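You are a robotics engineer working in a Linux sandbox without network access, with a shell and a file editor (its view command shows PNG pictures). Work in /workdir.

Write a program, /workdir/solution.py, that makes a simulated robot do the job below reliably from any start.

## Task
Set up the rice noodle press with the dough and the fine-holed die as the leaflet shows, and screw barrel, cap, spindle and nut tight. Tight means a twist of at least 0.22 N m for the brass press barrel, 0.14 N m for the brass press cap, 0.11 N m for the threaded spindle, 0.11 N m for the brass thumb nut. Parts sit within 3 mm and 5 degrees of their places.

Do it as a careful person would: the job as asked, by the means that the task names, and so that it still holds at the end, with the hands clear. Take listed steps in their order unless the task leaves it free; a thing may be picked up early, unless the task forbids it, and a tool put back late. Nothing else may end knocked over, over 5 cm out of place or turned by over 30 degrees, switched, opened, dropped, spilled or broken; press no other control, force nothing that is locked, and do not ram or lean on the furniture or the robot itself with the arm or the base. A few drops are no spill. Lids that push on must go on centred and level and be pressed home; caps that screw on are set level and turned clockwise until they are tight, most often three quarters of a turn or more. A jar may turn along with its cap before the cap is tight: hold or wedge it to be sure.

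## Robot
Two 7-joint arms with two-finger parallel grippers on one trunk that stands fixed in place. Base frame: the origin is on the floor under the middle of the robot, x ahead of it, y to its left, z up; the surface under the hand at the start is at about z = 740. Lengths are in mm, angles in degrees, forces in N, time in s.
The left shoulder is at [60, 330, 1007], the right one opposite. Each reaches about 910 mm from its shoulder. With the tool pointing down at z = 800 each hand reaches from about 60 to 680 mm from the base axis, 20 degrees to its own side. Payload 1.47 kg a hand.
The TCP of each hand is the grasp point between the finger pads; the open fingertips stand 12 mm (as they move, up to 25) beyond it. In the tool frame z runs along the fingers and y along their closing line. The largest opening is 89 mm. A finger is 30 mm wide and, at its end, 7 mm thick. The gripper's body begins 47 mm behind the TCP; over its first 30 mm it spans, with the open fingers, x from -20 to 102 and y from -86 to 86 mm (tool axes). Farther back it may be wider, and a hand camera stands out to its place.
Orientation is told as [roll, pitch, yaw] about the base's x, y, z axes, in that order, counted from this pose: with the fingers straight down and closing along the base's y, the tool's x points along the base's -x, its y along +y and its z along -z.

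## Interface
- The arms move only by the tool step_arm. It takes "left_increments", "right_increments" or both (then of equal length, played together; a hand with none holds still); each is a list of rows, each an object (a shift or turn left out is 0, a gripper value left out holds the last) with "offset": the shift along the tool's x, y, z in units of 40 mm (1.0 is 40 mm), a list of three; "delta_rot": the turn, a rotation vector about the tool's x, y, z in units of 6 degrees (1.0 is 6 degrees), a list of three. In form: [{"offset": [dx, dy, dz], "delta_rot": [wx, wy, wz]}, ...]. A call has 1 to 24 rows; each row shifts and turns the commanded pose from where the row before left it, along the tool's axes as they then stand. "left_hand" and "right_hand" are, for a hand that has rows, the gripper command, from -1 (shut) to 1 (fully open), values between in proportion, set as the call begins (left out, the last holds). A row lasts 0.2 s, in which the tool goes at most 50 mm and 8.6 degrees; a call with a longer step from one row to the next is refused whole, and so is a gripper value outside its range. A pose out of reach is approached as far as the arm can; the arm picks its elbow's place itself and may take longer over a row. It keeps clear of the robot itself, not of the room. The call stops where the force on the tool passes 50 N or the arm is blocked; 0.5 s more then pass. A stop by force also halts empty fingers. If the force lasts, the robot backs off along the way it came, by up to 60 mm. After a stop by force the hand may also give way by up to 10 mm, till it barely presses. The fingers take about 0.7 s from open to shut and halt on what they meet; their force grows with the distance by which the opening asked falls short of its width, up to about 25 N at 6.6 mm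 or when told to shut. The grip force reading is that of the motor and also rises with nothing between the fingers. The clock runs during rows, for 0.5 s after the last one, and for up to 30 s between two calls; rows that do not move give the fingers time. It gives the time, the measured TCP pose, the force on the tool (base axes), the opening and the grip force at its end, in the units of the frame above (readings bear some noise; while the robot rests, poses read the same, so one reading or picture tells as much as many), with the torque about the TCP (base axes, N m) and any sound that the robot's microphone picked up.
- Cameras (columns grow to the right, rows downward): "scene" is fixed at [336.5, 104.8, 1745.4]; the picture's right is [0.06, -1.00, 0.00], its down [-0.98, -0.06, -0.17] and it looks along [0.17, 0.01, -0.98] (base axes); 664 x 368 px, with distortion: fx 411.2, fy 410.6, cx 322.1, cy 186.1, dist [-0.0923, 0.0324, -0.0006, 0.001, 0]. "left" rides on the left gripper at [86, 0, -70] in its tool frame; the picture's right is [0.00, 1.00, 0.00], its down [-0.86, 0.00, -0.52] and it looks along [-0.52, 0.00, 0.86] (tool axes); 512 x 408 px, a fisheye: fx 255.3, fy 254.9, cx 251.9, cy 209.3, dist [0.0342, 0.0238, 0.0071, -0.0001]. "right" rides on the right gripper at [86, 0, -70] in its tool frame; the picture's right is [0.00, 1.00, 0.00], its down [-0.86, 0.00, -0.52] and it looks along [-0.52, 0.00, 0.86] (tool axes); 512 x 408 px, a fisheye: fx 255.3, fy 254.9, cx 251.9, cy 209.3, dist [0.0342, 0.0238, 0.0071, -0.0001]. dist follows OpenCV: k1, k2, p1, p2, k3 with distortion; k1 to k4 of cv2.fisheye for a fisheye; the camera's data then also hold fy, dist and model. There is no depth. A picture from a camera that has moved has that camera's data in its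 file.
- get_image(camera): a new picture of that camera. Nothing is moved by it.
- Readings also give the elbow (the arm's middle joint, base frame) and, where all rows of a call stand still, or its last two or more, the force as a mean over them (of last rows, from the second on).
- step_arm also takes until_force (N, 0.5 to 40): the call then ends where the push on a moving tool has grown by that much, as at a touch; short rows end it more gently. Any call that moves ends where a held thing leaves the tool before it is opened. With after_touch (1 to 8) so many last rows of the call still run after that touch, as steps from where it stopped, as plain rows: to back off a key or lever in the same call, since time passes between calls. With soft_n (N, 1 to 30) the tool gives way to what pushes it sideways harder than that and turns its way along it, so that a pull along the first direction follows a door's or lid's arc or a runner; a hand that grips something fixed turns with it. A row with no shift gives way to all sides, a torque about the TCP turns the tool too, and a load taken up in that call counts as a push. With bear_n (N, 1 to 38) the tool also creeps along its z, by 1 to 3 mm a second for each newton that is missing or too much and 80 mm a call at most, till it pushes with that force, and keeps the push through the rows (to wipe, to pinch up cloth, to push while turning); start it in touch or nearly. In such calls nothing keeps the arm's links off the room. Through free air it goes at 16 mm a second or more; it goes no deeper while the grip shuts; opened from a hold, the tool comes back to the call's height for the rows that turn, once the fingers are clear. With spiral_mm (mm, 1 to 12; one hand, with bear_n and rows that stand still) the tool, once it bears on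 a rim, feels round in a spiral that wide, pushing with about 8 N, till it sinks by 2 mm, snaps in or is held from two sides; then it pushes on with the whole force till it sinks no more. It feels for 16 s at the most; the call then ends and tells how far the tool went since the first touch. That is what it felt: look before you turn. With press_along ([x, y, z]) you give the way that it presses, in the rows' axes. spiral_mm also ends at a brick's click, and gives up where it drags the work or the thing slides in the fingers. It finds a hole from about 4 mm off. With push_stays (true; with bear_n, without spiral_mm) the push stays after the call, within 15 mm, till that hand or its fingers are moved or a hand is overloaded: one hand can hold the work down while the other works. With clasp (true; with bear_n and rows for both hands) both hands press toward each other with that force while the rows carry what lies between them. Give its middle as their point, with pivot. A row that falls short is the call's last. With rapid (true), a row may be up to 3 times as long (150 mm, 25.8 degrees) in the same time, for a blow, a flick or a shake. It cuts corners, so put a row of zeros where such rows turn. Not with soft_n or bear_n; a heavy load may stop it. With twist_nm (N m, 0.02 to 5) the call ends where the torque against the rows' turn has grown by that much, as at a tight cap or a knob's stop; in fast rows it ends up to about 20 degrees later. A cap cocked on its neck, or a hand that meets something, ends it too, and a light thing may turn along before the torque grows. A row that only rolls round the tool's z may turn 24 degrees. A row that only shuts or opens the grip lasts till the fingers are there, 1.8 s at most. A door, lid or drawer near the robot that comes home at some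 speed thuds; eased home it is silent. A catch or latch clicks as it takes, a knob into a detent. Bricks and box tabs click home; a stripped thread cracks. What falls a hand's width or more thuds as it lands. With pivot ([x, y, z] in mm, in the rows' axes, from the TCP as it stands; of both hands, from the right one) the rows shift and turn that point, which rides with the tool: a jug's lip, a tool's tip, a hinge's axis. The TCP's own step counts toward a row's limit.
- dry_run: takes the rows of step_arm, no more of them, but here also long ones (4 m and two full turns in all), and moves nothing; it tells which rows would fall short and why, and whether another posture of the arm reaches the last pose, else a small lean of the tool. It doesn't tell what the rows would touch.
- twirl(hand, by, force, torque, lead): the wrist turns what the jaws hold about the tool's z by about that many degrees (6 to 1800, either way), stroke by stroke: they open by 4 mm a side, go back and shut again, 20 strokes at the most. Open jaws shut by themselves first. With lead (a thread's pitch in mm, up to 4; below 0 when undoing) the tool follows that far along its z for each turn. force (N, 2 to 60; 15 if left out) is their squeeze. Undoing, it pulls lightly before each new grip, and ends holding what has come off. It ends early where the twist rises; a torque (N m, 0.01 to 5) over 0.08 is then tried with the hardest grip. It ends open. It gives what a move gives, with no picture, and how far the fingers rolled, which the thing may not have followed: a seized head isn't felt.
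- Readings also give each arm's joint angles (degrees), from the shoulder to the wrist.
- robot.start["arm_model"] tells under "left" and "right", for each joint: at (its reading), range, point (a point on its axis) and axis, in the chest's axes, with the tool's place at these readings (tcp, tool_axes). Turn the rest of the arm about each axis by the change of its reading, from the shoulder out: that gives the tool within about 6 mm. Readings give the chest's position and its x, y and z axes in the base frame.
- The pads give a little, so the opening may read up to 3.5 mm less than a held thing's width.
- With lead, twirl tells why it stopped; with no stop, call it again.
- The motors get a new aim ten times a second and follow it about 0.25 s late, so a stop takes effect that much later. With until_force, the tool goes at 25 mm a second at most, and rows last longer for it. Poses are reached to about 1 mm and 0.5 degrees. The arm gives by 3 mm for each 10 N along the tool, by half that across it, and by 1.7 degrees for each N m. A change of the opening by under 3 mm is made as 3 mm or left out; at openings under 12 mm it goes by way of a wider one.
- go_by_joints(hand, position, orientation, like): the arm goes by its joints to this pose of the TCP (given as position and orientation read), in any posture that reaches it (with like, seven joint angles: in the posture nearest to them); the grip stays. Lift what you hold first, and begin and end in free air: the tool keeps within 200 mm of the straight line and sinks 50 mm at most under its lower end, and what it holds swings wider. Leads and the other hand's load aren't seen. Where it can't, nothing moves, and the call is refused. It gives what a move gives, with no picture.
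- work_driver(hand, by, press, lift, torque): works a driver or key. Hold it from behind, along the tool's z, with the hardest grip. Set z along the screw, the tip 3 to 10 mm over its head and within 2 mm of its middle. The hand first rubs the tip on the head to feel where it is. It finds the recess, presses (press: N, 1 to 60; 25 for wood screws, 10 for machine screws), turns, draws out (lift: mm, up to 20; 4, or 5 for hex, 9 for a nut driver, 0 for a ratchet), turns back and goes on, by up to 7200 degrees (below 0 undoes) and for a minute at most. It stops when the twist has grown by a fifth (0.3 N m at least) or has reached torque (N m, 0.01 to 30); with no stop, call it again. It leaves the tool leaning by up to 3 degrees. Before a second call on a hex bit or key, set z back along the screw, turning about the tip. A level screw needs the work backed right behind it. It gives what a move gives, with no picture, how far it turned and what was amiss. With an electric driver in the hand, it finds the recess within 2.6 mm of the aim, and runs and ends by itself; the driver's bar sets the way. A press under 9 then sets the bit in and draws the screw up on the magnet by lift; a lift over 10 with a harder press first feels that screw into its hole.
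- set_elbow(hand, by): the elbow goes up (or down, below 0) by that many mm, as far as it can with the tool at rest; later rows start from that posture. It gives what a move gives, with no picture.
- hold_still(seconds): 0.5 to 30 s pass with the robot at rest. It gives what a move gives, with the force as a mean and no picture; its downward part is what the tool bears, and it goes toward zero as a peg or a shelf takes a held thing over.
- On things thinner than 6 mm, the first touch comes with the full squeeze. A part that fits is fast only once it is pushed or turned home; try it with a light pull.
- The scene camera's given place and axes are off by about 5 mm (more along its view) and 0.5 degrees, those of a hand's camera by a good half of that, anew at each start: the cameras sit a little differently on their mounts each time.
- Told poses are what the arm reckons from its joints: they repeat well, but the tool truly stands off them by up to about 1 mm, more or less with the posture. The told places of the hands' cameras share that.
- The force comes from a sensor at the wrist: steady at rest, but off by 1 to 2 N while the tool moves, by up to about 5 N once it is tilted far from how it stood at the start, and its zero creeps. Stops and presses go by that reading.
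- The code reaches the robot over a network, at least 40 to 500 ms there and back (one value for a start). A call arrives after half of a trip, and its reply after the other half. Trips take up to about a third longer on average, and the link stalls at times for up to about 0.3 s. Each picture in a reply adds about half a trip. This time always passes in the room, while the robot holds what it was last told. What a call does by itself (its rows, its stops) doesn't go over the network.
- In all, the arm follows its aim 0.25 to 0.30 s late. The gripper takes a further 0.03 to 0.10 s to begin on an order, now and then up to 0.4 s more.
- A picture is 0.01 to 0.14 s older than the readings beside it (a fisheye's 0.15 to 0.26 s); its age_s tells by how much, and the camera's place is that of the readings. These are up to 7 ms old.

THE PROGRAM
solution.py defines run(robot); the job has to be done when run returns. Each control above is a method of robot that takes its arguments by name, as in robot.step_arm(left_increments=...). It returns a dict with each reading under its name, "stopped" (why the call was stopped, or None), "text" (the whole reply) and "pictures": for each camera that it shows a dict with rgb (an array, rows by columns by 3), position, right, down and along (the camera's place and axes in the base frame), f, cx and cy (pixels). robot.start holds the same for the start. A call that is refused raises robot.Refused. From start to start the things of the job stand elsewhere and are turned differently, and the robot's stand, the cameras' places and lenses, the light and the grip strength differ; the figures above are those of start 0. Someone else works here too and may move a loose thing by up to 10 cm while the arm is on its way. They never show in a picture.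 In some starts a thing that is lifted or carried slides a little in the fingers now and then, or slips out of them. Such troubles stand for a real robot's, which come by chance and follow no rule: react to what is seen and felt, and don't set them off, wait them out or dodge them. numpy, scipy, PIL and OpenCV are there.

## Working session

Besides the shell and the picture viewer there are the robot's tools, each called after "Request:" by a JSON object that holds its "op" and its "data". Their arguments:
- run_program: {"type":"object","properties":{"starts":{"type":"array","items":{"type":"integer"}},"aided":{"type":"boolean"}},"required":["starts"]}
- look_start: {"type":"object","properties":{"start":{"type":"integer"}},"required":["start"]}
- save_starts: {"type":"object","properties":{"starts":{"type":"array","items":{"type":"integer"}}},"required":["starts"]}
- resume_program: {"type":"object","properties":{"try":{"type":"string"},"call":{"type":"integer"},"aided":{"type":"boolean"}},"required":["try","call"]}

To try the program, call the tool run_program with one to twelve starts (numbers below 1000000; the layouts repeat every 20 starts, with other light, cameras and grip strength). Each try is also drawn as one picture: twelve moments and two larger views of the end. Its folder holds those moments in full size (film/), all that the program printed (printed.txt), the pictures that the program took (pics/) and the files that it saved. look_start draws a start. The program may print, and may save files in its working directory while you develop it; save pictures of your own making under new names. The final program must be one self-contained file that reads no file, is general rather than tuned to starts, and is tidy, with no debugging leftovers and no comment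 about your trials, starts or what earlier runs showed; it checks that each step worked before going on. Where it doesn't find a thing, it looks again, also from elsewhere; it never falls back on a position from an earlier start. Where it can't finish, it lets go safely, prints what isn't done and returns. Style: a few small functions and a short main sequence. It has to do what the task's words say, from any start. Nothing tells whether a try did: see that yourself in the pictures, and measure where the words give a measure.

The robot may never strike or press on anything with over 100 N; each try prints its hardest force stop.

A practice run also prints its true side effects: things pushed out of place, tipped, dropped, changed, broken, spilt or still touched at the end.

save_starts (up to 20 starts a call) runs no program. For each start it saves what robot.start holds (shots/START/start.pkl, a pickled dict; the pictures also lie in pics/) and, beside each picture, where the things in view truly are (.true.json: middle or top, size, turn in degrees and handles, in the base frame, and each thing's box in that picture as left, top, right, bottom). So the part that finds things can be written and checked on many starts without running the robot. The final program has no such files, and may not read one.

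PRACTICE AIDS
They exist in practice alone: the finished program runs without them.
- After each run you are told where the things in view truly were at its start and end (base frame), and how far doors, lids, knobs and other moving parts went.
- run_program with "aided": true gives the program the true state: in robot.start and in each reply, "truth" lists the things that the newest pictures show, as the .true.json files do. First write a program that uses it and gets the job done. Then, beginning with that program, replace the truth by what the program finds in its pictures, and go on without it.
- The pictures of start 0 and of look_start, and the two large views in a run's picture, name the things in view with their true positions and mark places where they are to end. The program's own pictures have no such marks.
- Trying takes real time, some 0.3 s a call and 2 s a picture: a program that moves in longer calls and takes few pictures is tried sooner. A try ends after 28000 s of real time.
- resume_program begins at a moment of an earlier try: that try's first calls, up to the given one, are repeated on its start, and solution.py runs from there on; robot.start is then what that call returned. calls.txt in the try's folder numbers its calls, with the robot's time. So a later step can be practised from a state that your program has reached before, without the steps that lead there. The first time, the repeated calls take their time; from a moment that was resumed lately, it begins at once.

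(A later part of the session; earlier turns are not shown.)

Request:
{"op": "run_program", "data": {"starts": [125,136,142,143,144,145,146,147,148,149,150,151]}}

```text
start 125: the program ran to its end; ended at 907 s after 484 calls; force stops 0; side effects: none; picture: runs/039_start125/film.png
truly, at the start (base frame, mm): three-legged press stand middle [570.0, -63.0, 787.0], turned -83.0 degrees; fine-holed die middle [338.0, 17.0, 763.0], turned 94.0 degrees; rice dough roll middle [468.0, 84.0, 771.0], turned 82.0 degrees; steel piston middle [626.0, -217.0, 755.0], turned -112.0 degrees; press crank middle [404.0, -268.0, 765.0], turned 40.0 degrees; brass press barrel middle [596.0, 65.0, 785.0], turned 178.0 degrees; brass press cap middle [543.0, -233.0, 757.0], turned -72.0 degrees; threaded spindle middle [349.0, -144.0, 796.0], turned 94.0 degrees; brass thumb nut middle [446.0, -39.0, 747.0], turned 61.0 degrees; tiffin fork middle [406.0, 218.0, 811.0], turned -90.0 degrees; tiffin spoon middle [342.0, 218.0, 811.0], turned -90.0 degrees; star die middle [332.0, 99.0, 763.0], turned 94.0 degrees; folded blue t-shirt middle [389.0, -487.0, 771.0], turned -89.0 degrees; wide-holed die middle [343.0, -65.0, 763.0], turned 94.0 degrees; wooden die board middle [340.0, -19.0, 758.0], turned -86.0 degrees; small steel saucer middle [468.0, 84.0, 745.0], turned 82.0 degrees
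truly, at the end (base frame, mm): three-legged press stand middle [570.0, -63.0, 787.0], turned -83.0 degrees; press crank middle [594.0, -45.0, 1009.0], turned 32.0 degrees; brass press barrel middle [566.0, -63.0, 868.0], turned 7.0 degrees; brass press cap middle [566.0, -63.0, 918.0], turned 40.0 degrees; threaded spindle middle [566.0, -63.0, 957.0], turned -145.0 degrees; brass thumb nut middle [566.0, -63.0, 1002.0], turned 21.0 degrees; folded blue t-shirt middle [389.0, -487.0, 771.0], turned -89.0 degrees; tiffin carrier frame middle [529.0, 525.0, 838.0], turned -90.0 degrees; stew cup middle [434.0, 408.0, 755.0], turned 90.0 degrees; carrier handle middle [394.0, 525.0, 764.0], turned -90.0 degrees; folded blue t-shirt middle [399.0, -482.0, 750.0], turned -91.0 degrees; teal cup lid middle [349.0, 408.0, 746.0], turned 90.0 degrees; tiffin fork middle [406.0, 218.0, 811.0], turned -90.0 degrees; sauce cup middle [434.0, 322.0, 755.0], turned 90.0 degrees; tiffin spoon middle [342.0, 218.0, 811.0], turned -90.0 degrees; teal cup lid middle [349.0, 322.0, 746.0], turned 90.0 degrees

start 136: the program ran to its end; ended at 1026 s after 624 calls; force stops 0; side effects: none; picture: runs/039_start136/film.png
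truly, at the start (base frame, mm): three-legged press stand middle [500.0, 21.0, 787.0], turned -94.0 degrees; fine-holed die middle [342.0, 70.0, 763.0], turned 92.0 degrees; rice dough roll middle [502.0, 186.0, 771.0], turned 85.0 degrees; steel piston middle [642.0, -55.0, 755.0], turned -134.0 degrees; press crank middle [414.0, -126.0, 765.0], turned 77.0 degrees; brass press barrel middle [625.0, 194.0, 785.0], turned 26.0 degrees; brass press cap middle [485.0, -105.0, 757.0], turned 90.0 degrees; threaded spindle middle [347.0, -91.0, 796.0], turned 92.0 degrees; brass thumb nut middle [627.0, 36.0, 747.0], turned -15.0 degrees; tiffin fork middle [406.0, 318.0, 811.0], turned -90.0 degrees; tiffin spoon middle [342.0, 318.0, 811.0], turned -90.0 degrees; small steel saucer middle [502.0, 186.0, 745.0], turned 85.0 degrees; wooden cutlery block middle [374.0, 320.0, 758.0], turned -90.0 degrees; tiffin carrier lid middle [524.0, 310.0, 754.0], turned 90.0 degrees; star die middle [340.0, 152.0, 763.0], turned 92.0 degrees; sauce cup middle [434.0, 422.0, 755.0], turned 90.0 degrees
truly, at the end (base frame, mm): three-legged press stand middle [500.0, 21.0, 787.0], turned -94.0 degrees; steel piston middle [496.0, 22.0, 893.0], turned -134.0 degrees; press crank middle [470.0, 43.0, 1009.0], turned 138.0 degrees; brass press barrel middle [496.0, 21.0, 868.0], turned -103.0 degrees; brass press cap middle [496.0, 21.0, 918.0], turned -15.0 degrees; threaded spindle middle [496.0, 21.0, 957.0], turned -129.0 degrees; brass thumb nut middle [496.0, 21.0, 1002.0], turned -30.0 degrees; tiffin fork middle [406.0, 318.0, 811.0], turned -90.0 degrees; tiffin spoon middle [342.0, 318.0, 811.0], turned -90.0 degrees; folded blue t-shirt middle [389.0, -387.0, 771.0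], turned -89.0 degrees; sauce cup middle [434.0, 422.0, 755.0], turned 90.0 degrees; stew cup middle [434.0, 508.0, 755.0], turned 90.0 degrees; teal cup lid middle [349.0, 422.0, 746.0], turned 90.0 degrees; folded blue t-shirt middle [399.0, -383.0, 750.0], turned -91.0 degrees; teal cup lid middle [349.0, 508.0, 746.0], turned 90.0 degrees; wooden cutlery block middle [374.0, 320.0, 758.0], turned -90.0 degrees

start 142: the program ran to its end; ended at 863 s after 453 calls; force stops 0; side effects: none; picture: runs/039_start142/film.png
truly, at the start (base frame, mm): three-legged press stand middle [588.0, 23.0, 787.0], turned -88.0 degrees; fine-holed die middle [365.0, 61.0, 763.0], turned 86.0 degrees; rice dough roll middle [473.0, 177.0, 771.0], turned 110.0 degrees; steel piston middle [641.0, -130.0, 755.0], turned -38.0 degrees; press crank middle [442.0, -81.0, 765.0], turned -102.0 degrees; brass press barrel middle [602.0, 190.0, 785.0], turned -166.0 degrees; brass press cap middle [528.0, -134.0, 757.0], turned 74.0 degrees; threaded spindle middle [355.0, -100.0, 796.0], turned 86.0 degrees; brass thumb nut middle [284.0, -53.0, 747.0], turned -103.0 degrees; tiffin fork middle [406.0, 318.0, 811.0], turned -90.0 degrees; tiffin spoon middle [342.0, 318.0, 811.0], turned -90.0 degrees; star die middle [370.0, 142.0, 763.0], turned 86.0 degrees; small steel saucer middle [473.0, 177.0, 745.0], turned 110.0 degrees; wooden cutlery block middle [374.0, 320.0, 758.0], turned -90.0 degrees; wooden die board middle [363.0, 25.0, 758.0], turned -94.0 degrees; wide-holed die middle [360.0, -21.0, 763.0], turned 86.0 degrees
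truly, at the end (base frame, mm): three-legged press stand middle [588.0, 23.0, 787.0], turned -88.0 degrees; fine-holed die middle [583.0, 24.0, 821.0], turned 95.0 degrees; rice dough roll middle [583.0, 23.0, 850.0], turned 93.0 degrees; steel piston middle [584.0, 23.0, 893.0], turned -29.0 degrees; press crank middle [615.0, 10.0, 1009.0], turned -23.0 degrees; brass press barrel middle [583.0, 23.0, 868.0], turned -32.0 degrees; brass press cap middle [583.0, 23.0, 918.0], turned 140.0 degrees; threaded spindle middle [584.0, 23.0, 957.0], turned 160.0 degrees; brass thumb nut middle [584.0, 23.0, 1002.0], turned 32.0 degrees; tiffin fork middle [406.0, 318.0, 811.0], turned -90.0 degrees; tiffin spoon middle [342.0, 318.0, 811.0], turned -90.0 degrees; folded blue t-shirt middle [389.0, -387.0, 771.0], turned -89.0 degrees; sauce cup middle [434.0, 422.0, 755.0], turned 90.0 degrees; stew cup middle [434.0, 508.0, 755.0], turned 90.0 degrees; folded blue t-shirt middle [399.0, -382.0, 750.0], turned -91.0 degrees; teal cup lid middle [349.0, 422.0, 746.0], turned 90.0 degrees

start 143: the program ran to its end; ended at 1133 s after 561 calls; force stops 0; side effects: none; picture: runs/039_start143/film.png
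truly, at the start (base frame, mm): three-legged press stand middle [538.0, 37.0, 787.0], turned -83.0 degrees; fine-holed die middle [386.0, 72.0, 763.0], turned 92.0 degrees; rice dough roll middle [560.0, 191.0, 771.0], turned 93.0 degrees; steel piston middle [634.0, -100.0, 755.0], turned -119.0 degrees; press crank middle [399.0, -196.0, 765.0], turned 129.0 degrees; brass press barrel middle [668.0, 189.0, 785.0], turned -149.0 degrees; brass press cap middle [531.0, -104.0, 757.0], turned 152.0 degrees; threaded spindle middle [391.0, -89.0, 796.0], turned 92.0 degrees; brass thumb nut middle [470.0, 209.0, 747.0], turned 32.0 degrees; tiffin spoon middle [392.0, 318.0, 811.0], turned -90.0 degrees; tiffin fork middle [456.0, 318.0, 811.0], turned -90.0 degrees; star die middle [384.0, 154.0, 763.0], turned 92.0 degrees; wooden cutlery block middle [424.0, 320.0, 758.0], turned -90.0 degrees; wide-holed die middle [389.0, -10.0, 763.0], turned 92.0 degrees; folded blue t-shirt middle [439.0, -387.0, 771.0], turned -89.0 degrees; folded blue t-shirt middle [449.0, -382.0, 750.0], turned -91.0 degrees
truly, at the end (base frame, mm): three-legged press stand middle [538.0, 37.0, 787.0], turned -83.0 degrees; press crank middle [558.0, 13.0, 1009.0], turned -44.0 degrees; brass press barrel middle [533.0, 36.0, 868.0], turned -52.0 degrees; brass press cap middle [533.0, 36.0, 918.0], turned 42.0 degrees; threaded spindle middle [534.0, 36.0, 957.0], turned 139.0 degrees; brass thumb nut middle [534.0, 36.0, 1002.0], turned 84.0 degrees; tiffin spoon middle [392.0, 318.0, 811.0], turned -90.0 degrees; tiffin fork middle [456.0, 318.0, 811.0], turned -90.0 degrees; folded blue t-shirt middle [439.0, -387.0, 771.0], turned -89.0 degrees; teal cup lid middle [399.0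, 422.0, 746.0], turned 90.0 degrees; sauce cup middle [484.0, 422.0, 755.0], turned 90.0 degrees; teal cup lid middle [399.0, 508.0, 746.0], turned 90.0 degrees; stew cup middle [484.0, 508.0, 755.0], turned 90.0 degrees; folded blue t-shirt middle [449.0, -382.0, 750.0], turned -91.0 degrees; wooden cutlery block middle [424.0, 320.0, 758.0], turned -90.0 degrees; carrier handle middle [444.0, 625.0, 764.0], turned -90.0 degrees

start 144: the program ran to its end; ended at 833 s after 456 calls; force stops 0; side effects: none; picture: runs/039_start144/film.png
truly, at the start (base frame, mm): three-legged press stand middle [511.0, 39.0, 787.0], turned -90.0 degrees; fine-holed die middle [332.0, 63.0, 763.0], turned 98.0 degrees; rice dough roll middle [444.0, 175.0, 771.0], turned 91.0 degrees; steel piston middle [623.0, -154.0, 755.0], turned 93.0 degrees; press crank middle [414.0, -164.0, 765.0], turned -4.0 degrees; brass press barrel middle [632.0, 245.0, 785.0], turned -108.0 degrees; brass press cap middle [537.0, -98.0, 757.0], turned 52.0 degrees; threaded spindle middle [354.0, -97.0, 796.0], turned 98.0 degrees; brass thumb nut middle [582.0, 159.0, 747.0], turned -95.0 degrees; tiffin fork middle [406.0, 318.0, 811.0], turned -90.0 degrees; tiffin spoon middle [342.0, 318.0, 811.0], turned -90.0 degrees; wooden cutlery block middle [374.0, 320.0, 758.0], turned -90.0 degrees; star die middle [321.0, 144.0, 763.0], turned 98.0 degrees; wide-holed die middle [343.0, -19.0, 763.0], turned 98.0 degrees; folded blue t-shirt middle [389.0, -387.0, 771.0], turned -89.0 degrees; small steel saucer middle [444.0, 175.0, 745.0], turned 91.0 degrees
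truly, at the end (base frame, mm): three-legged press stand middle [511.0, 39.0, 787.0], turned -91.0 degrees; press crank middle [493.0, 7.0, 1009.0], turned -113.0 degrees; brass press barrel middle [506.0, 39.0, 868.0], turned -130.0 degrees; brass press cap middle [506.0, 39.0, 918.0], turned -43.0 degrees; threaded spindle middle [506.0, 39.0, 957.0], turned 70.0 degrees; brass thumb nut middle [506.0, 39.0, 1002.0], turned 71.0 degrees; tiffin fork middle [406.0, 318.0, 811.0], turned -90.0 degrees; tiffin spoon middle [342.0, 318.0, 811.0], turned -90.0 degrees; folded blue t-shirt middle [389.0, -387.0, 771.0], turned -89.0 degrees; sauce cup middle [434.0, 422.0, 755.0], turned 90.0 degrees; stew cup middle [434.0, 508.0, 755.0], turned 90.0 degrees; teal cup lid middle [349.0, 422.0, 746.0], turned 90.0 degrees; folded blue t-shirt middle [399.0, -382.0, 750.0], turned -91.0 degrees; teal cup lid middle [349.0, 508.0, 746.0], turned 90.0 degrees; wooden cutlery block middle [374.0, 320.0, 758.0], turned -90.0 degrees; tiffin carrier frame middle [529.0, 625.0, 838.0], turned -90.0 degrees

start 145: the program ran to its end; ended at 794 s after 482 calls; force stops 0; side effects: none; picture: runs/039_start145/film.png
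truly, at the start (base frame, mm): three-legged press stand middle [570.0, -63.0, 787.0], turned -83.0 degrees; fine-holed die middle [338.0, 17.0, 763.0], turned 94.0 degrees; rice dough roll middle [468.0, 84.0, 771.0], turned 82.0 degrees; steel piston middle [626.0, -217.0, 755.0], turned -112.0 degrees; press crank middle [404.0, -268.0, 765.0], turned 40.0 degrees; brass press barrel middle [596.0, 65.0, 785.0], turned 178.0 degrees; brass press cap middle [543.0, -233.0, 757.0], turned -72.0 degrees; threaded spindle middle [349.0, -144.0, 796.0], turned 94.0 degrees; brass thumb nut middle [446.0, -39.0, 747.0], turned 61.0 degrees; tiffin fork middle [406.0, 218.0, 811.0], turned -90.0 degrees; tiffin spoon middle [342.0, 218.0, 811.0], turned -90.0 degrees; star die middle [332.0, 99.0, 763.0], turned 94.0 degrees; wide-holed die middle [343.0, -65.0, 763.0], turned 94.0 degrees; wooden die board middle [340.0, -19.0, 758.0], turned -86.0 degrees; small steel saucer middle [468.0, 84.0, 745.0], turned 82.0 degrees; wooden cutlery block middle [374.0, 220.0, 758.0], turned -90.0 degrees
truly, at the end (base frame, mm): three-legged press stand middle [570.0, -63.0, 787.0], turned -84.0 degrees; press crank middle [593.0, -43.0, 1009.0], turned 36.0 degrees; brass press barrel middle [566.0, -64.0, 868.0], turned 0.0 degrees; brass press cap middle [566.0, -64.0, 918.0], turned 38.0 degrees; threaded spindle middle [566.0, -64.0, 957.0], turned -141.0 degrees; brass thumb nut middle [566.0, -64.0, 1002.0], turned 26.0 degrees; folded blue t-shirt middle [389.0, -487.0, 771.0], turned -89.0 degrees; tiffin carrier frame middle [529.0, 525.0, 838.0], turned -90.0 degrees; stew cup middle [434.0, 408.0, 755.0], turned 90.0 degrees; carrier handle middle [394.0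, 525.0, 764.0], turned -90.0 degrees; folded blue t-shirt middle [399.0, -482.0, 750.0], turned -91.0 degrees; teal cup lid middle [349.0, 408.0, 746.0], turned 90.0 degrees; tiffin fork middle [406.0, 218.0, 811.0], turned -90.0 degrees; sauce cup middle [434.0, 322.0, 755.0], turned 90.0 degrees; tiffin spoon middle [342.0, 218.0, 811.0], turned -90.0 degrees; teal cup lid middle [349.0, 322.0, 746.0], turned 90.0 degrees

start 146: the program ran to its end; ended at 672 s after 459 calls; force stops 0; side effects: none; picture: runs/039_start146/film.png
truly, at the start (base frame, mm): three-legged press stand middle [609.0, 28.0, 787.0], turned -85.0 degrees; fine-holed die middle [395.0, 162.0, 763.0], turned 95.0 degrees; rice dough roll middle [509.0, 180.0, 771.0], turned 90.0 degrees; steel piston middle [669.0, -108.0, 755.0], turned -86.0 degrees; press crank middle [426.0, -119.0, 765.0], turned -48.0 degrees; brass press barrel middle [690.0, 193.0, 785.0], turned -86.0 degrees; brass press cap middle [603.0, 189.0, 757.0], turned -14.0 degrees; threaded spindle middle [409.0, 2.0, 796.0], turned 95.0 degrees; brass thumb nut middle [530.0, -142.0, 747.0], turned 169.0 degrees; tiffin fork middle [456.0, 318.0, 811.0], turned -90.0 degrees; tiffin spoon middle [392.0, 318.0, 811.0], turned -90.0 degrees; wide-holed die middle [402.0, 80.0, 763.0], turned 95.0 degrees; star die middle [387.0, 244.0, 763.0], turned 95.0 degrees; wooden die board middle [398.0, 126.0, 758.0], turned -85.0 degrees; small steel saucer middle [509.0, 180.0, 745.0], turned 90.0 degrees; wooden cutlery block middle [424.0, 320.0, 758.0], turned -90.0 degrees
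truly, at the end (base frame, mm): three-legged press stand middle [609.0, 28.0, 787.0], turned -85.0 degrees; press crank middle [619.0, 59.0, 1009.0], turned 66.0 degrees; brass press barrel middle [605.0, 28.0, 868.0], turned 69.0 degrees; brass press cap middle [605.0, 28.0, 918.0], turned 149.0 degrees; threaded spindle middle [605.0, 28.0, 957.0], turned -111.0 degrees; brass thumb nut middle [605.0, 28.0, 1002.0], turned -97.0 degrees; tiffin spoon middle [392.0, 318.0, 811.0], turned -90.0 degrees; tiffin fork middle [456.0, 318.0, 811.0], turned -90.0 degrees; folded blue t-shirt middle [439.0, -387.0, 771.0], turned -89.0 degrees; teal cup lid middle [399.0, 422.0, 746.0], turned 90.0 degrees; sauce cup middle [484.0, 422.0, 755.0], turned 90.0 degrees; teal cup lid middle [399.0, 508.0, 746.0], turned 90.0 degrees; folded blue t-shirt middle [449.0, -382.0, 750.0], turned -91.0 degrees; stew cup middle [484.0, 508.0, 755.0], turned 90.0 degrees; wooden cutlery block middle [424.0, 320.0, 758.0], turned -90.0 degrees; carrier handle middle [444.0, 625.0, 764.0], turned -90.0 degrees

start 147: the program ran to its end; ended at 946 s after 577 calls; force stops 0; side effects: none; picture: runs/039_start147/film.png
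truly, at the start (base frame, mm): three-legged press stand middle [573.0, 18.0, 787.0], turned -90.0 degrees; fine-holed die middle [314.0, 21.0, 763.0], turned 91.0 degrees; rice dough roll middle [487.0, 161.0, 771.0], turned 96.0 degrees; steel piston middle [629.0, -142.0, 755.0], turned -164.0 degrees; press crank middle [399.0, -58.0, 765.0], turned -91.0 degrees; brass press barrel middle [625.0, 161.0, 785.0], turned 130.0 degrees; brass press cap middle [503.0, -120.0, 757.0], turned 120.0 degrees; threaded spindle middle [316.0, -140.0, 796.0], turned 91.0 degrees; brass thumb nut middle [375.0, 193.0, 747.0], turned 112.0 degrees; tiffin spoon middle [342.0, 318.0, 811.0], turned -90.0 degrees; tiffin fork middle [406.0, 318.0, 811.0], turned -90.0 degrees; star die middle [312.0, 103.0, 763.0], turned 91.0 degrees; wide-holed die middle [315.0, -61.0, 763.0], turned 91.0 degrees; small steel saucer middle [487.0, 161.0, 745.0], turned 96.0 degrees; wooden cutlery block middle [374.0, 320.0, 758.0], turned -90.0 degrees; wooden die board middle [314.0, -15.0, 758.0], turned -89.0 degrees
truly, at the end (base frame, mm): three-legged press stand middle [573.0, 18.0, 787.0], turned -90.0 degrees; press crank middle [561.0, -15.0, 1009.0], turned -104.0 degrees; brass press barrel middle [569.0, 18.0, 868.0], turned -96.0 degrees; brass press cap middle [569.0, 18.0, 918.0], turned 12.0 degrees; threaded spindle middle [569.0, 18.0, 957.0], turned -101.0 degrees; brass thumb nut middle [569.0, 18.0, 1002.0], turned -116.0 degrees; tiffin fork middle [406.0, 318.0, 811.0], turned -90.0 degrees; tiffin spoon middle [342.0, 318.0, 811.0], turned -90.0 degrees; folded blue t-shirt middle [389.0, -387.0, 771.0], turned -89.0 degrees; sauce cup middle [434.0, 422.0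, 755.0], turned 90.0 degrees; stew cup middle [434.0, 508.0, 755.0], turned 90.0 degrees; teal cup lid middle [349.0, 422.0, 746.0], turned 90.0 degrees; folded blue t-shirt middle [399.0, -383.0, 750.0], turned -91.0 degrees; teal cup lid middle [349.0, 508.0, 746.0], turned 90.0 degrees; wooden cutlery block middle [374.0, 320.0, 758.0], turned -90.0 degrees; tiffin carrier frame middle [529.0, 625.0, 838.0], turned -90.0 degrees

start 148: the program ran to its end; ended at 837 s after 473 calls; force stops 0; side effects: none; picture: runs/039_start148/film.png
truly, at the start (base frame, mm): three-legged press stand middle [555.0, 30.0, 787.0], turned -86.0 degrees; fine-holed die middle [341.0, 70.0, 763.0], turned 93.0 degrees; rice dough roll middle [447.0, 177.0, 771.0], turned 97.0 degrees; steel piston middle [643.0, -116.0, 755.0], turned -117.0 degrees; press crank middle [451.0, -125.0, 765.0], turned -82.0 degrees; brass press barrel middle [600.0, 166.0, 785.0], turned -118.0 degrees; brass press cap middle [534.0, -117.0, 757.0], turned 105.0 degrees; threaded spindle middle [349.0, -91.0, 796.0], turned 93.0 degrees; brass thumb nut middle [425.0, 81.0, 747.0], turned -168.0 degrees; tiffin fork middle [406.0, 318.0, 811.0], turned -90.0 degrees; tiffin spoon middle [342.0, 318.0, 811.0], turned -90.0 degrees; star die middle [337.0, 152.0, 763.0], turned 93.0 degrees; wide-holed die middle [345.0, -12.0, 763.0], turned 93.0 degrees; wooden cutlery block middle [374.0, 320.0, 758.0], turned -90.0 degrees; small steel saucer middle [447.0, 177.0, 745.0], turned 97.0 degrees; tiffin carrier lid middle [524.0, 310.0, 754.0], turned 90.0 degrees
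truly, at the end (base frame, mm): three-legged press stand middle [619.0, 13.0, 787.0], turned -89.0 degrees; press crank middle [637.0, -12.0, 1009.0], turned -48.0 degrees; brass press barrel middle [614.0, 13.0, 868.0], turned 3.0 degrees; brass press cap middle [614.0, 13.0, 918.0], turned -2.0 degrees; threaded spindle middle [614.0, 13.0, 957.0], turned -135.0 degrees; brass thumb nut middle [614.0, 13.0, 1002.0], turned -86.0 degrees; tiffin fork middle [406.0, 318.0, 811.0], turned -90.0 degrees; tiffin spoon middle [342.0, 318.0, 811.0], turned -90.0 degrees; folded blue t-shirt middle [389.0, -387.0, 771.0], turned -89.0 degrees; sauce cup middle [434.0, 422.0, 755.0], turned 90.0 degrees; stew cup middle [434.0, 508.0, 755.0], turned 90.0 degrees; teal cup lid middle [349.0, 422.0, 746.0], turned 90.0 degrees; folded blue t-shirt middle [399.0, -382.0, 750.0], turned -91.0 degrees; teal cup lid middle [349.0, 508.0, 746.0], turned 90.0 degrees; wooden cutlery block middle [374.0, 320.0, 758.0], turned -90.0 degrees; tiffin carrier frame middle [529.0, 625.0, 838.0], turned -90.0 degrees

start 149: the program ran to its end; ended at 664 s after 457 calls; force stops 0; side effects: none; picture: runs/039_start149/film.png
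truly, at the start (base frame, mm): three-legged press stand middle [548.0, 30.0, 787.0], turned 76.0 degrees; fine-holed die middle [327.0, 48.0, 763.0], turned 95.0 degrees; rice dough roll middle [468.0, 190.0, 771.0], turned 94.0 degrees; steel piston middle [570.0, -130.0, 755.0], turned -103.0 degrees; press crank middle [409.0, -14.0, 765.0], turned 99.0 degrees; brass press barrel middle [636.0, 239.0, 785.0], turned -96.0 degrees; brass press cap middle [478.0, -122.0, 757.0], turned -37.0 degrees; threaded spindle middle [341.0, -113.0, 796.0], turned 95.0 degrees; brass thumb nut middle [345.0, 244.0, 747.0], turned -18.0 degrees; tiffin fork middle [406.0, 318.0, 811.0], turned -90.0 degrees; tiffin spoon middle [342.0, 318.0, 811.0], turned -90.0 degrees; star die middle [319.0, 129.0, 763.0], turned 95.0 degrees; wooden cutlery block middle [374.0, 320.0, 758.0], turned -90.0 degrees; small steel saucer middle [468.0, 190.0, 745.0], turned 94.0 degrees; wide-holed die middle [334.0, -34.0, 763.0], turned 95.0 degrees; tiffin carrier lid middle [524.0, 310.0, 754.0], turned 90.0 degrees
truly, at the end (base frame, mm): three-legged press stand middle [548.0, 30.0, 787.0], turned 76.0 degrees; press crank middle [568.0, -1.0, 1009.0], turned -63.0 degrees; brass press barrel middle [552.0, 29.0, 868.0], turned 69.0 degrees; brass press cap middle [552.0, 29.0, 918.0], turned -170.0 degrees; threaded spindle middle [552.0, 29.0, 957.0], turned -150.0 degrees; brass thumb nut middle [552.0, 29.0, 1002.0], turned 151.0 degrees; tiffin fork middle [406.0, 318.0, 811.0], turned -90.0 degrees; tiffin spoon middle [342.0, 318.0, 811.0], turned -90.0 degrees; folded blue t-shirt middle [389.0, -387.0, 771.0], turned -89.0 degrees; sauce cup middle [434.0, 422.0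, 755.0], turned 90.0 degrees; stew cup middle [434.0, 508.0, 755.0], turned 90.0 degrees; folded blue t-shirt middle [399.0, -382.0, 750.0], turned -91.0 degrees; teal cup lid middle [349.0, 422.0, 746.0], turned 90.0 degrees; teal cup lid middle [349.0, 508.0, 746.0], turned 90.0 degrees; wooden cutlery block middle [374.0, 320.0, 758.0], turned -90.0 degrees; tiffin carrier frame middle [529.0, 625.0, 838.0], turned -90.0 degrees

start 150: the program ran to its end; ended at 779 s after 461 calls; force stops 0; side effects: none; picture: runs/039_start150/film.png
truly, at the start (base frame, mm): three-legged press stand middle [638.0, -25.0, 787.0], turned -90.0 degrees; fine-holed die middle [425.0, 44.0, 763.0], turned 89.0 degrees; rice dough roll middle [612.0, 130.0, 771.0], turned 99.0 degrees; steel piston middle [700.0, -180.0, 755.0], turned 29.0 degrees; press crank middle [506.0, -244.0, 765.0], turned 58.0 degrees; brass press barrel middle [716.0, 151.0, 785.0], turned 60.0 degrees; brass press cap middle [607.0, -152.0, 757.0], turned -67.0 degrees; threaded spindle middle [421.0, -117.0, 796.0], turned 89.0 degrees; brass thumb nut middle [751.0, -52.0, 747.0], turned -99.0 degrees; tiffin spoon middle [442.0, 268.0, 811.0], turned -90.0 degrees; star die middle [426.0, 126.0, 763.0], turned 89.0 degrees; tiffin fork middle [506.0, 268.0, 811.0], turned -90.0 degrees; wooden die board middle [424.0, 8.0, 758.0], turned -91.0 degrees; wooden cutlery block middle [474.0, 270.0, 758.0], turned -90.0 degrees; wide-holed die middle [423.0, -38.0, 763.0], turned 89.0 degrees; folded blue t-shirt middle [489.0, -436.0, 771.0], turned -89.0 degrees
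truly, at the end (base frame, mm): three-legged press stand middle [638.0, -25.0, 787.0], turned -90.0 degrees; fine-holed die middle [634.0, -25.0, 821.0], turned 99.0 degrees; rice dough roll middle [634.0, -24.0, 850.0], turned 85.0 degrees; steel piston middle [633.0, -25.0, 893.0], turned 47.0 degrees; press crank middle [651.0, -54.0, 1009.0], turned -60.0 degrees; brass press barrel middle [634.0, -25.0, 868.0], turned -158.0 degrees; brass press cap middle [634.0, -25.0, 918.0], turned -162.0 degrees; threaded spindle middle [634.0, -25.0, 957.0], turned -147.0 degrees; brass thumb nut middle [634.0, -25.0, 1002.0], turned -47.0 degrees; tiffin spoon middle [442.0, 268.0, 811.0], turned -90.0 degrees; folded blue t-shirt middle [489.0, -436.0, 771.0], turned -89.0 degrees; tiffin fork middle [506.0, 268.0, 811.0], turned -90.0 degrees; teal cup lid middle [449.0, 458.0, 746.0], turned 90.0 degrees; teal cup lid middle [449.0, 372.0, 746.0], turned 90.0 degrees; folded blue t-shirt middle [499.0, -432.0, 750.0], turned -91.0 degrees; stew cup middle [534.0, 458.0, 755.0], turned 90.0 degrees

start 151: the program ran to its end; ended at 677 s after 439 calls; force stops 0; side effects: none; picture: runs/039_start151/film.png
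truly, at the start (base frame, mm): three-legged press stand middle [504.0, 84.0, 787.0], turned -88.0 degrees; fine-holed die middle [360.0, 142.0, 763.0], turned 93.0 degrees; rice dough roll middle [489.0, 236.0, 771.0], turned 85.0 degrees; steel piston middle [624.0, -15.0, 755.0], turned 89.0 degrees; press crank middle [428.0, -70.0, 765.0], turned -90.0 degrees; brass press barrel middle [589.0, 250.0, 785.0], turned -167.0 degrees; brass press cap middle [502.0, -59.0, 757.0], turned -84.0 degrees; threaded spindle middle [369.0, -19.0, 796.0], turned 93.0 degrees; brass thumb nut middle [288.0, 25.0, 747.0], turned -75.0 degrees; folded blue t-shirt middle [389.0, -337.0, 771.0], turned -89.0 degrees; folded blue t-shirt middle [399.0, -332.0, 750.0], turned -91.0 degrees; tiffin spoon middle [342.0, 368.0, 811.0], turned -90.0 degrees; tiffin fork middle [406.0, 368.0, 811.0], turned -90.0 degrees; blue t-shirt middle [634.0, -308.0, 768.0], its own corners (two of the hem, then the upper outer ends) [[571.0, -290.0, 742.0], [600.0, -377.0, 742.0], [630.0, -404.0, 741.0], [590.0, -225.0, 741.0]], the middle of its top edge [734.0, -329.0, 742.0], 20% lying open; wide-holed die middle [364.0, 60.0, 763.0], turned 93.0 degrees; star die middle [355.0, 224.0, 763.0], turned 93.0 degrees
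truly, at the end (base frame, mm): three-legged press stand middle [504.0, 84.0, 787.0], turned -88.0 degrees; press crank middle [519.0, 56.0, 1009.0], turned -56.0 degrees; brass press barrel middle [499.0, 84.0, 868.0], turned -140.0 degrees; brass press cap middle [499.0, 84.0, 918.0], turned 64.0 degrees; threaded spindle middle [499.0, 84.0, 957.0], turned -143.0 degrees; brass thumb nut middle [499.0, 84.0, 1002.0], turned 38.0 degrees; tiffin fork middle [406.0, 368.0, 811.0], turned -90.0 degrees; tiffin spoon middle [342.0, 368.0, 811.0], turned -90.0 degrees; sauce cup middle [434.0, 472.0, 755.0], turned 90.0 degrees; folded blue t-shirt middle [389.0, -337.0, 771.0], turned -89.0 degrees; wooden cutlery block middle [374.0, 370.0, 758.0], turned -90.0 degrees; teal cup lid middle [349.0, 472.0, 746.0], turned 90.0 degrees; stew cup middle [434.0, 558.0, 755.0], turned 90.0 degrees; folded blue t-shirt middle [399.0, -332.0, 750.0], turned -91.0 degrees; teal cup lid middle [349.0, 558.0, 746.0], turned 90.0 degrees; tiffin carrier lid middle [524.0, 360.0, 754.0], turned 90.0 degrees
```

```bash
cd /workdir; for d in runs/039_start*; do echo "$d: pics $(ls $d/pics/*.png | wc -l) printed: [$(cat $d/printed.txt)]"; done; head -5 runs/039_start136/calls.txt; cat tmp/p2.py
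```

```text
runs/039_start125: pics 53 printed: []
runs/039_start136: pics 82 printed: []
runs/039_start142: pics 53 printed: []
runs/039_start143: pics 73 printed: []
runs/039_start144: pics 53 printed: []
runs/039_start145: pics 53 printed: []
runs/039_start146: pics 53 printed: []
runs/039_start147: pics 79 printed: []
runs/039_start148: pics 64 printed: []
runs/039_start149: pics 54 printed: []
runs/039_start150: pics 55 printed: []
runs/039_start151: pics 53 printed: []
1 0.8 s step_arm
2 1.0 s get_image
3 1.9 s step_arm
4 2.0 s get_image
5 4.7 s step_arm
import glob,cv2,numpy as np
rows=[]
for s in (111,112,113,114,115,116,117,118,119):
    F=sorted(glob.glob(f'runs/029_start{s}/pics/*.png')); row=[]
    for i in (24,25,32,33,36,37,len(F)-1):
        im=cv2.imread(F[i])[0:300,106:406]; im=cv2.resize(im,(190,190),interpolation=cv2.INTER_AREA); cv2.putText(im,f'{s} #{i}',(2,14),0,.5,(255,255,0),1); row.append(im)
    rows.append(np.hstack(row))
cv2.imwrite('tmp/hidden.png',np.vstack(rows))
```

View /workdir/runs/039_start136/film.png

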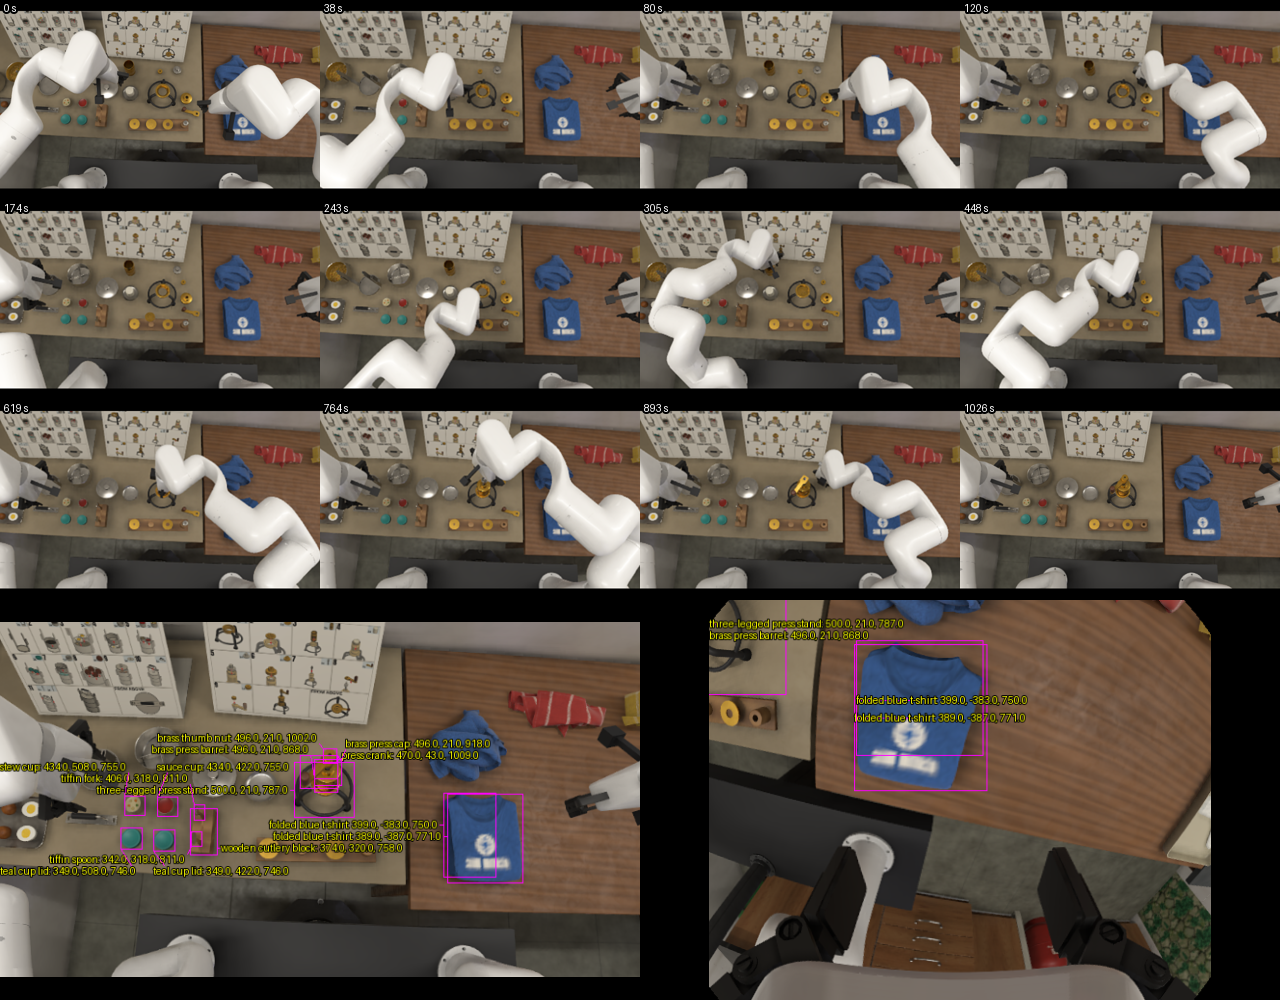

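```bash
cd /workdir; cat tmp/p1.py; python tmp/p1.py 039 143,18,73 && cp tmp/a.png tmp/s143.png; python tmp/p1.py 039 147,18,79 && cp tmp/a.png tmp/s147.png; python tmp/p1.py 039 148,18,64 && cp tmp/a.png tmp/s148.png; python tmp/p1.py 039 136,18,82 && cp tmp/a.png tmp/s136.png; python -c "
from PIL import Image
for s in (143,147,148,136): print(Image.open(f'tmp/s{s}.png').size)"
```

```text
import sys,glob,cv2,numpy as np
ims=[]
for a in sys.argv[2:]:
    s,lo,hi,*st=a.split(',')
    F=sorted(glob.glob(f'runs/{sys.argv[1]}_start{s}/pics/*.png'))
    for i in range(int(lo),min(int(hi),len(F)),int(st[0]) if st else 1):
        im=cv2.resize(cv2.imread(F[i]),(256,204),interpolation=cv2.INTER_AREA); cv2.putText(im,f'{s} #{i} '+F[i].split('/')[-1][:5],(2,14),0,.5,(255,255,0),1); ims.append(im)
while len(ims)%7: ims.append(ims[0]*0)
cv2.imwrite('tmp/a.png',np.vstack([np.hstack(ims[i:i+7]) for i in range(0,len(ims),7)]))
(1792, 1632)
(1792, 1836)
(1792, 1428)
(1792, 2040)
```

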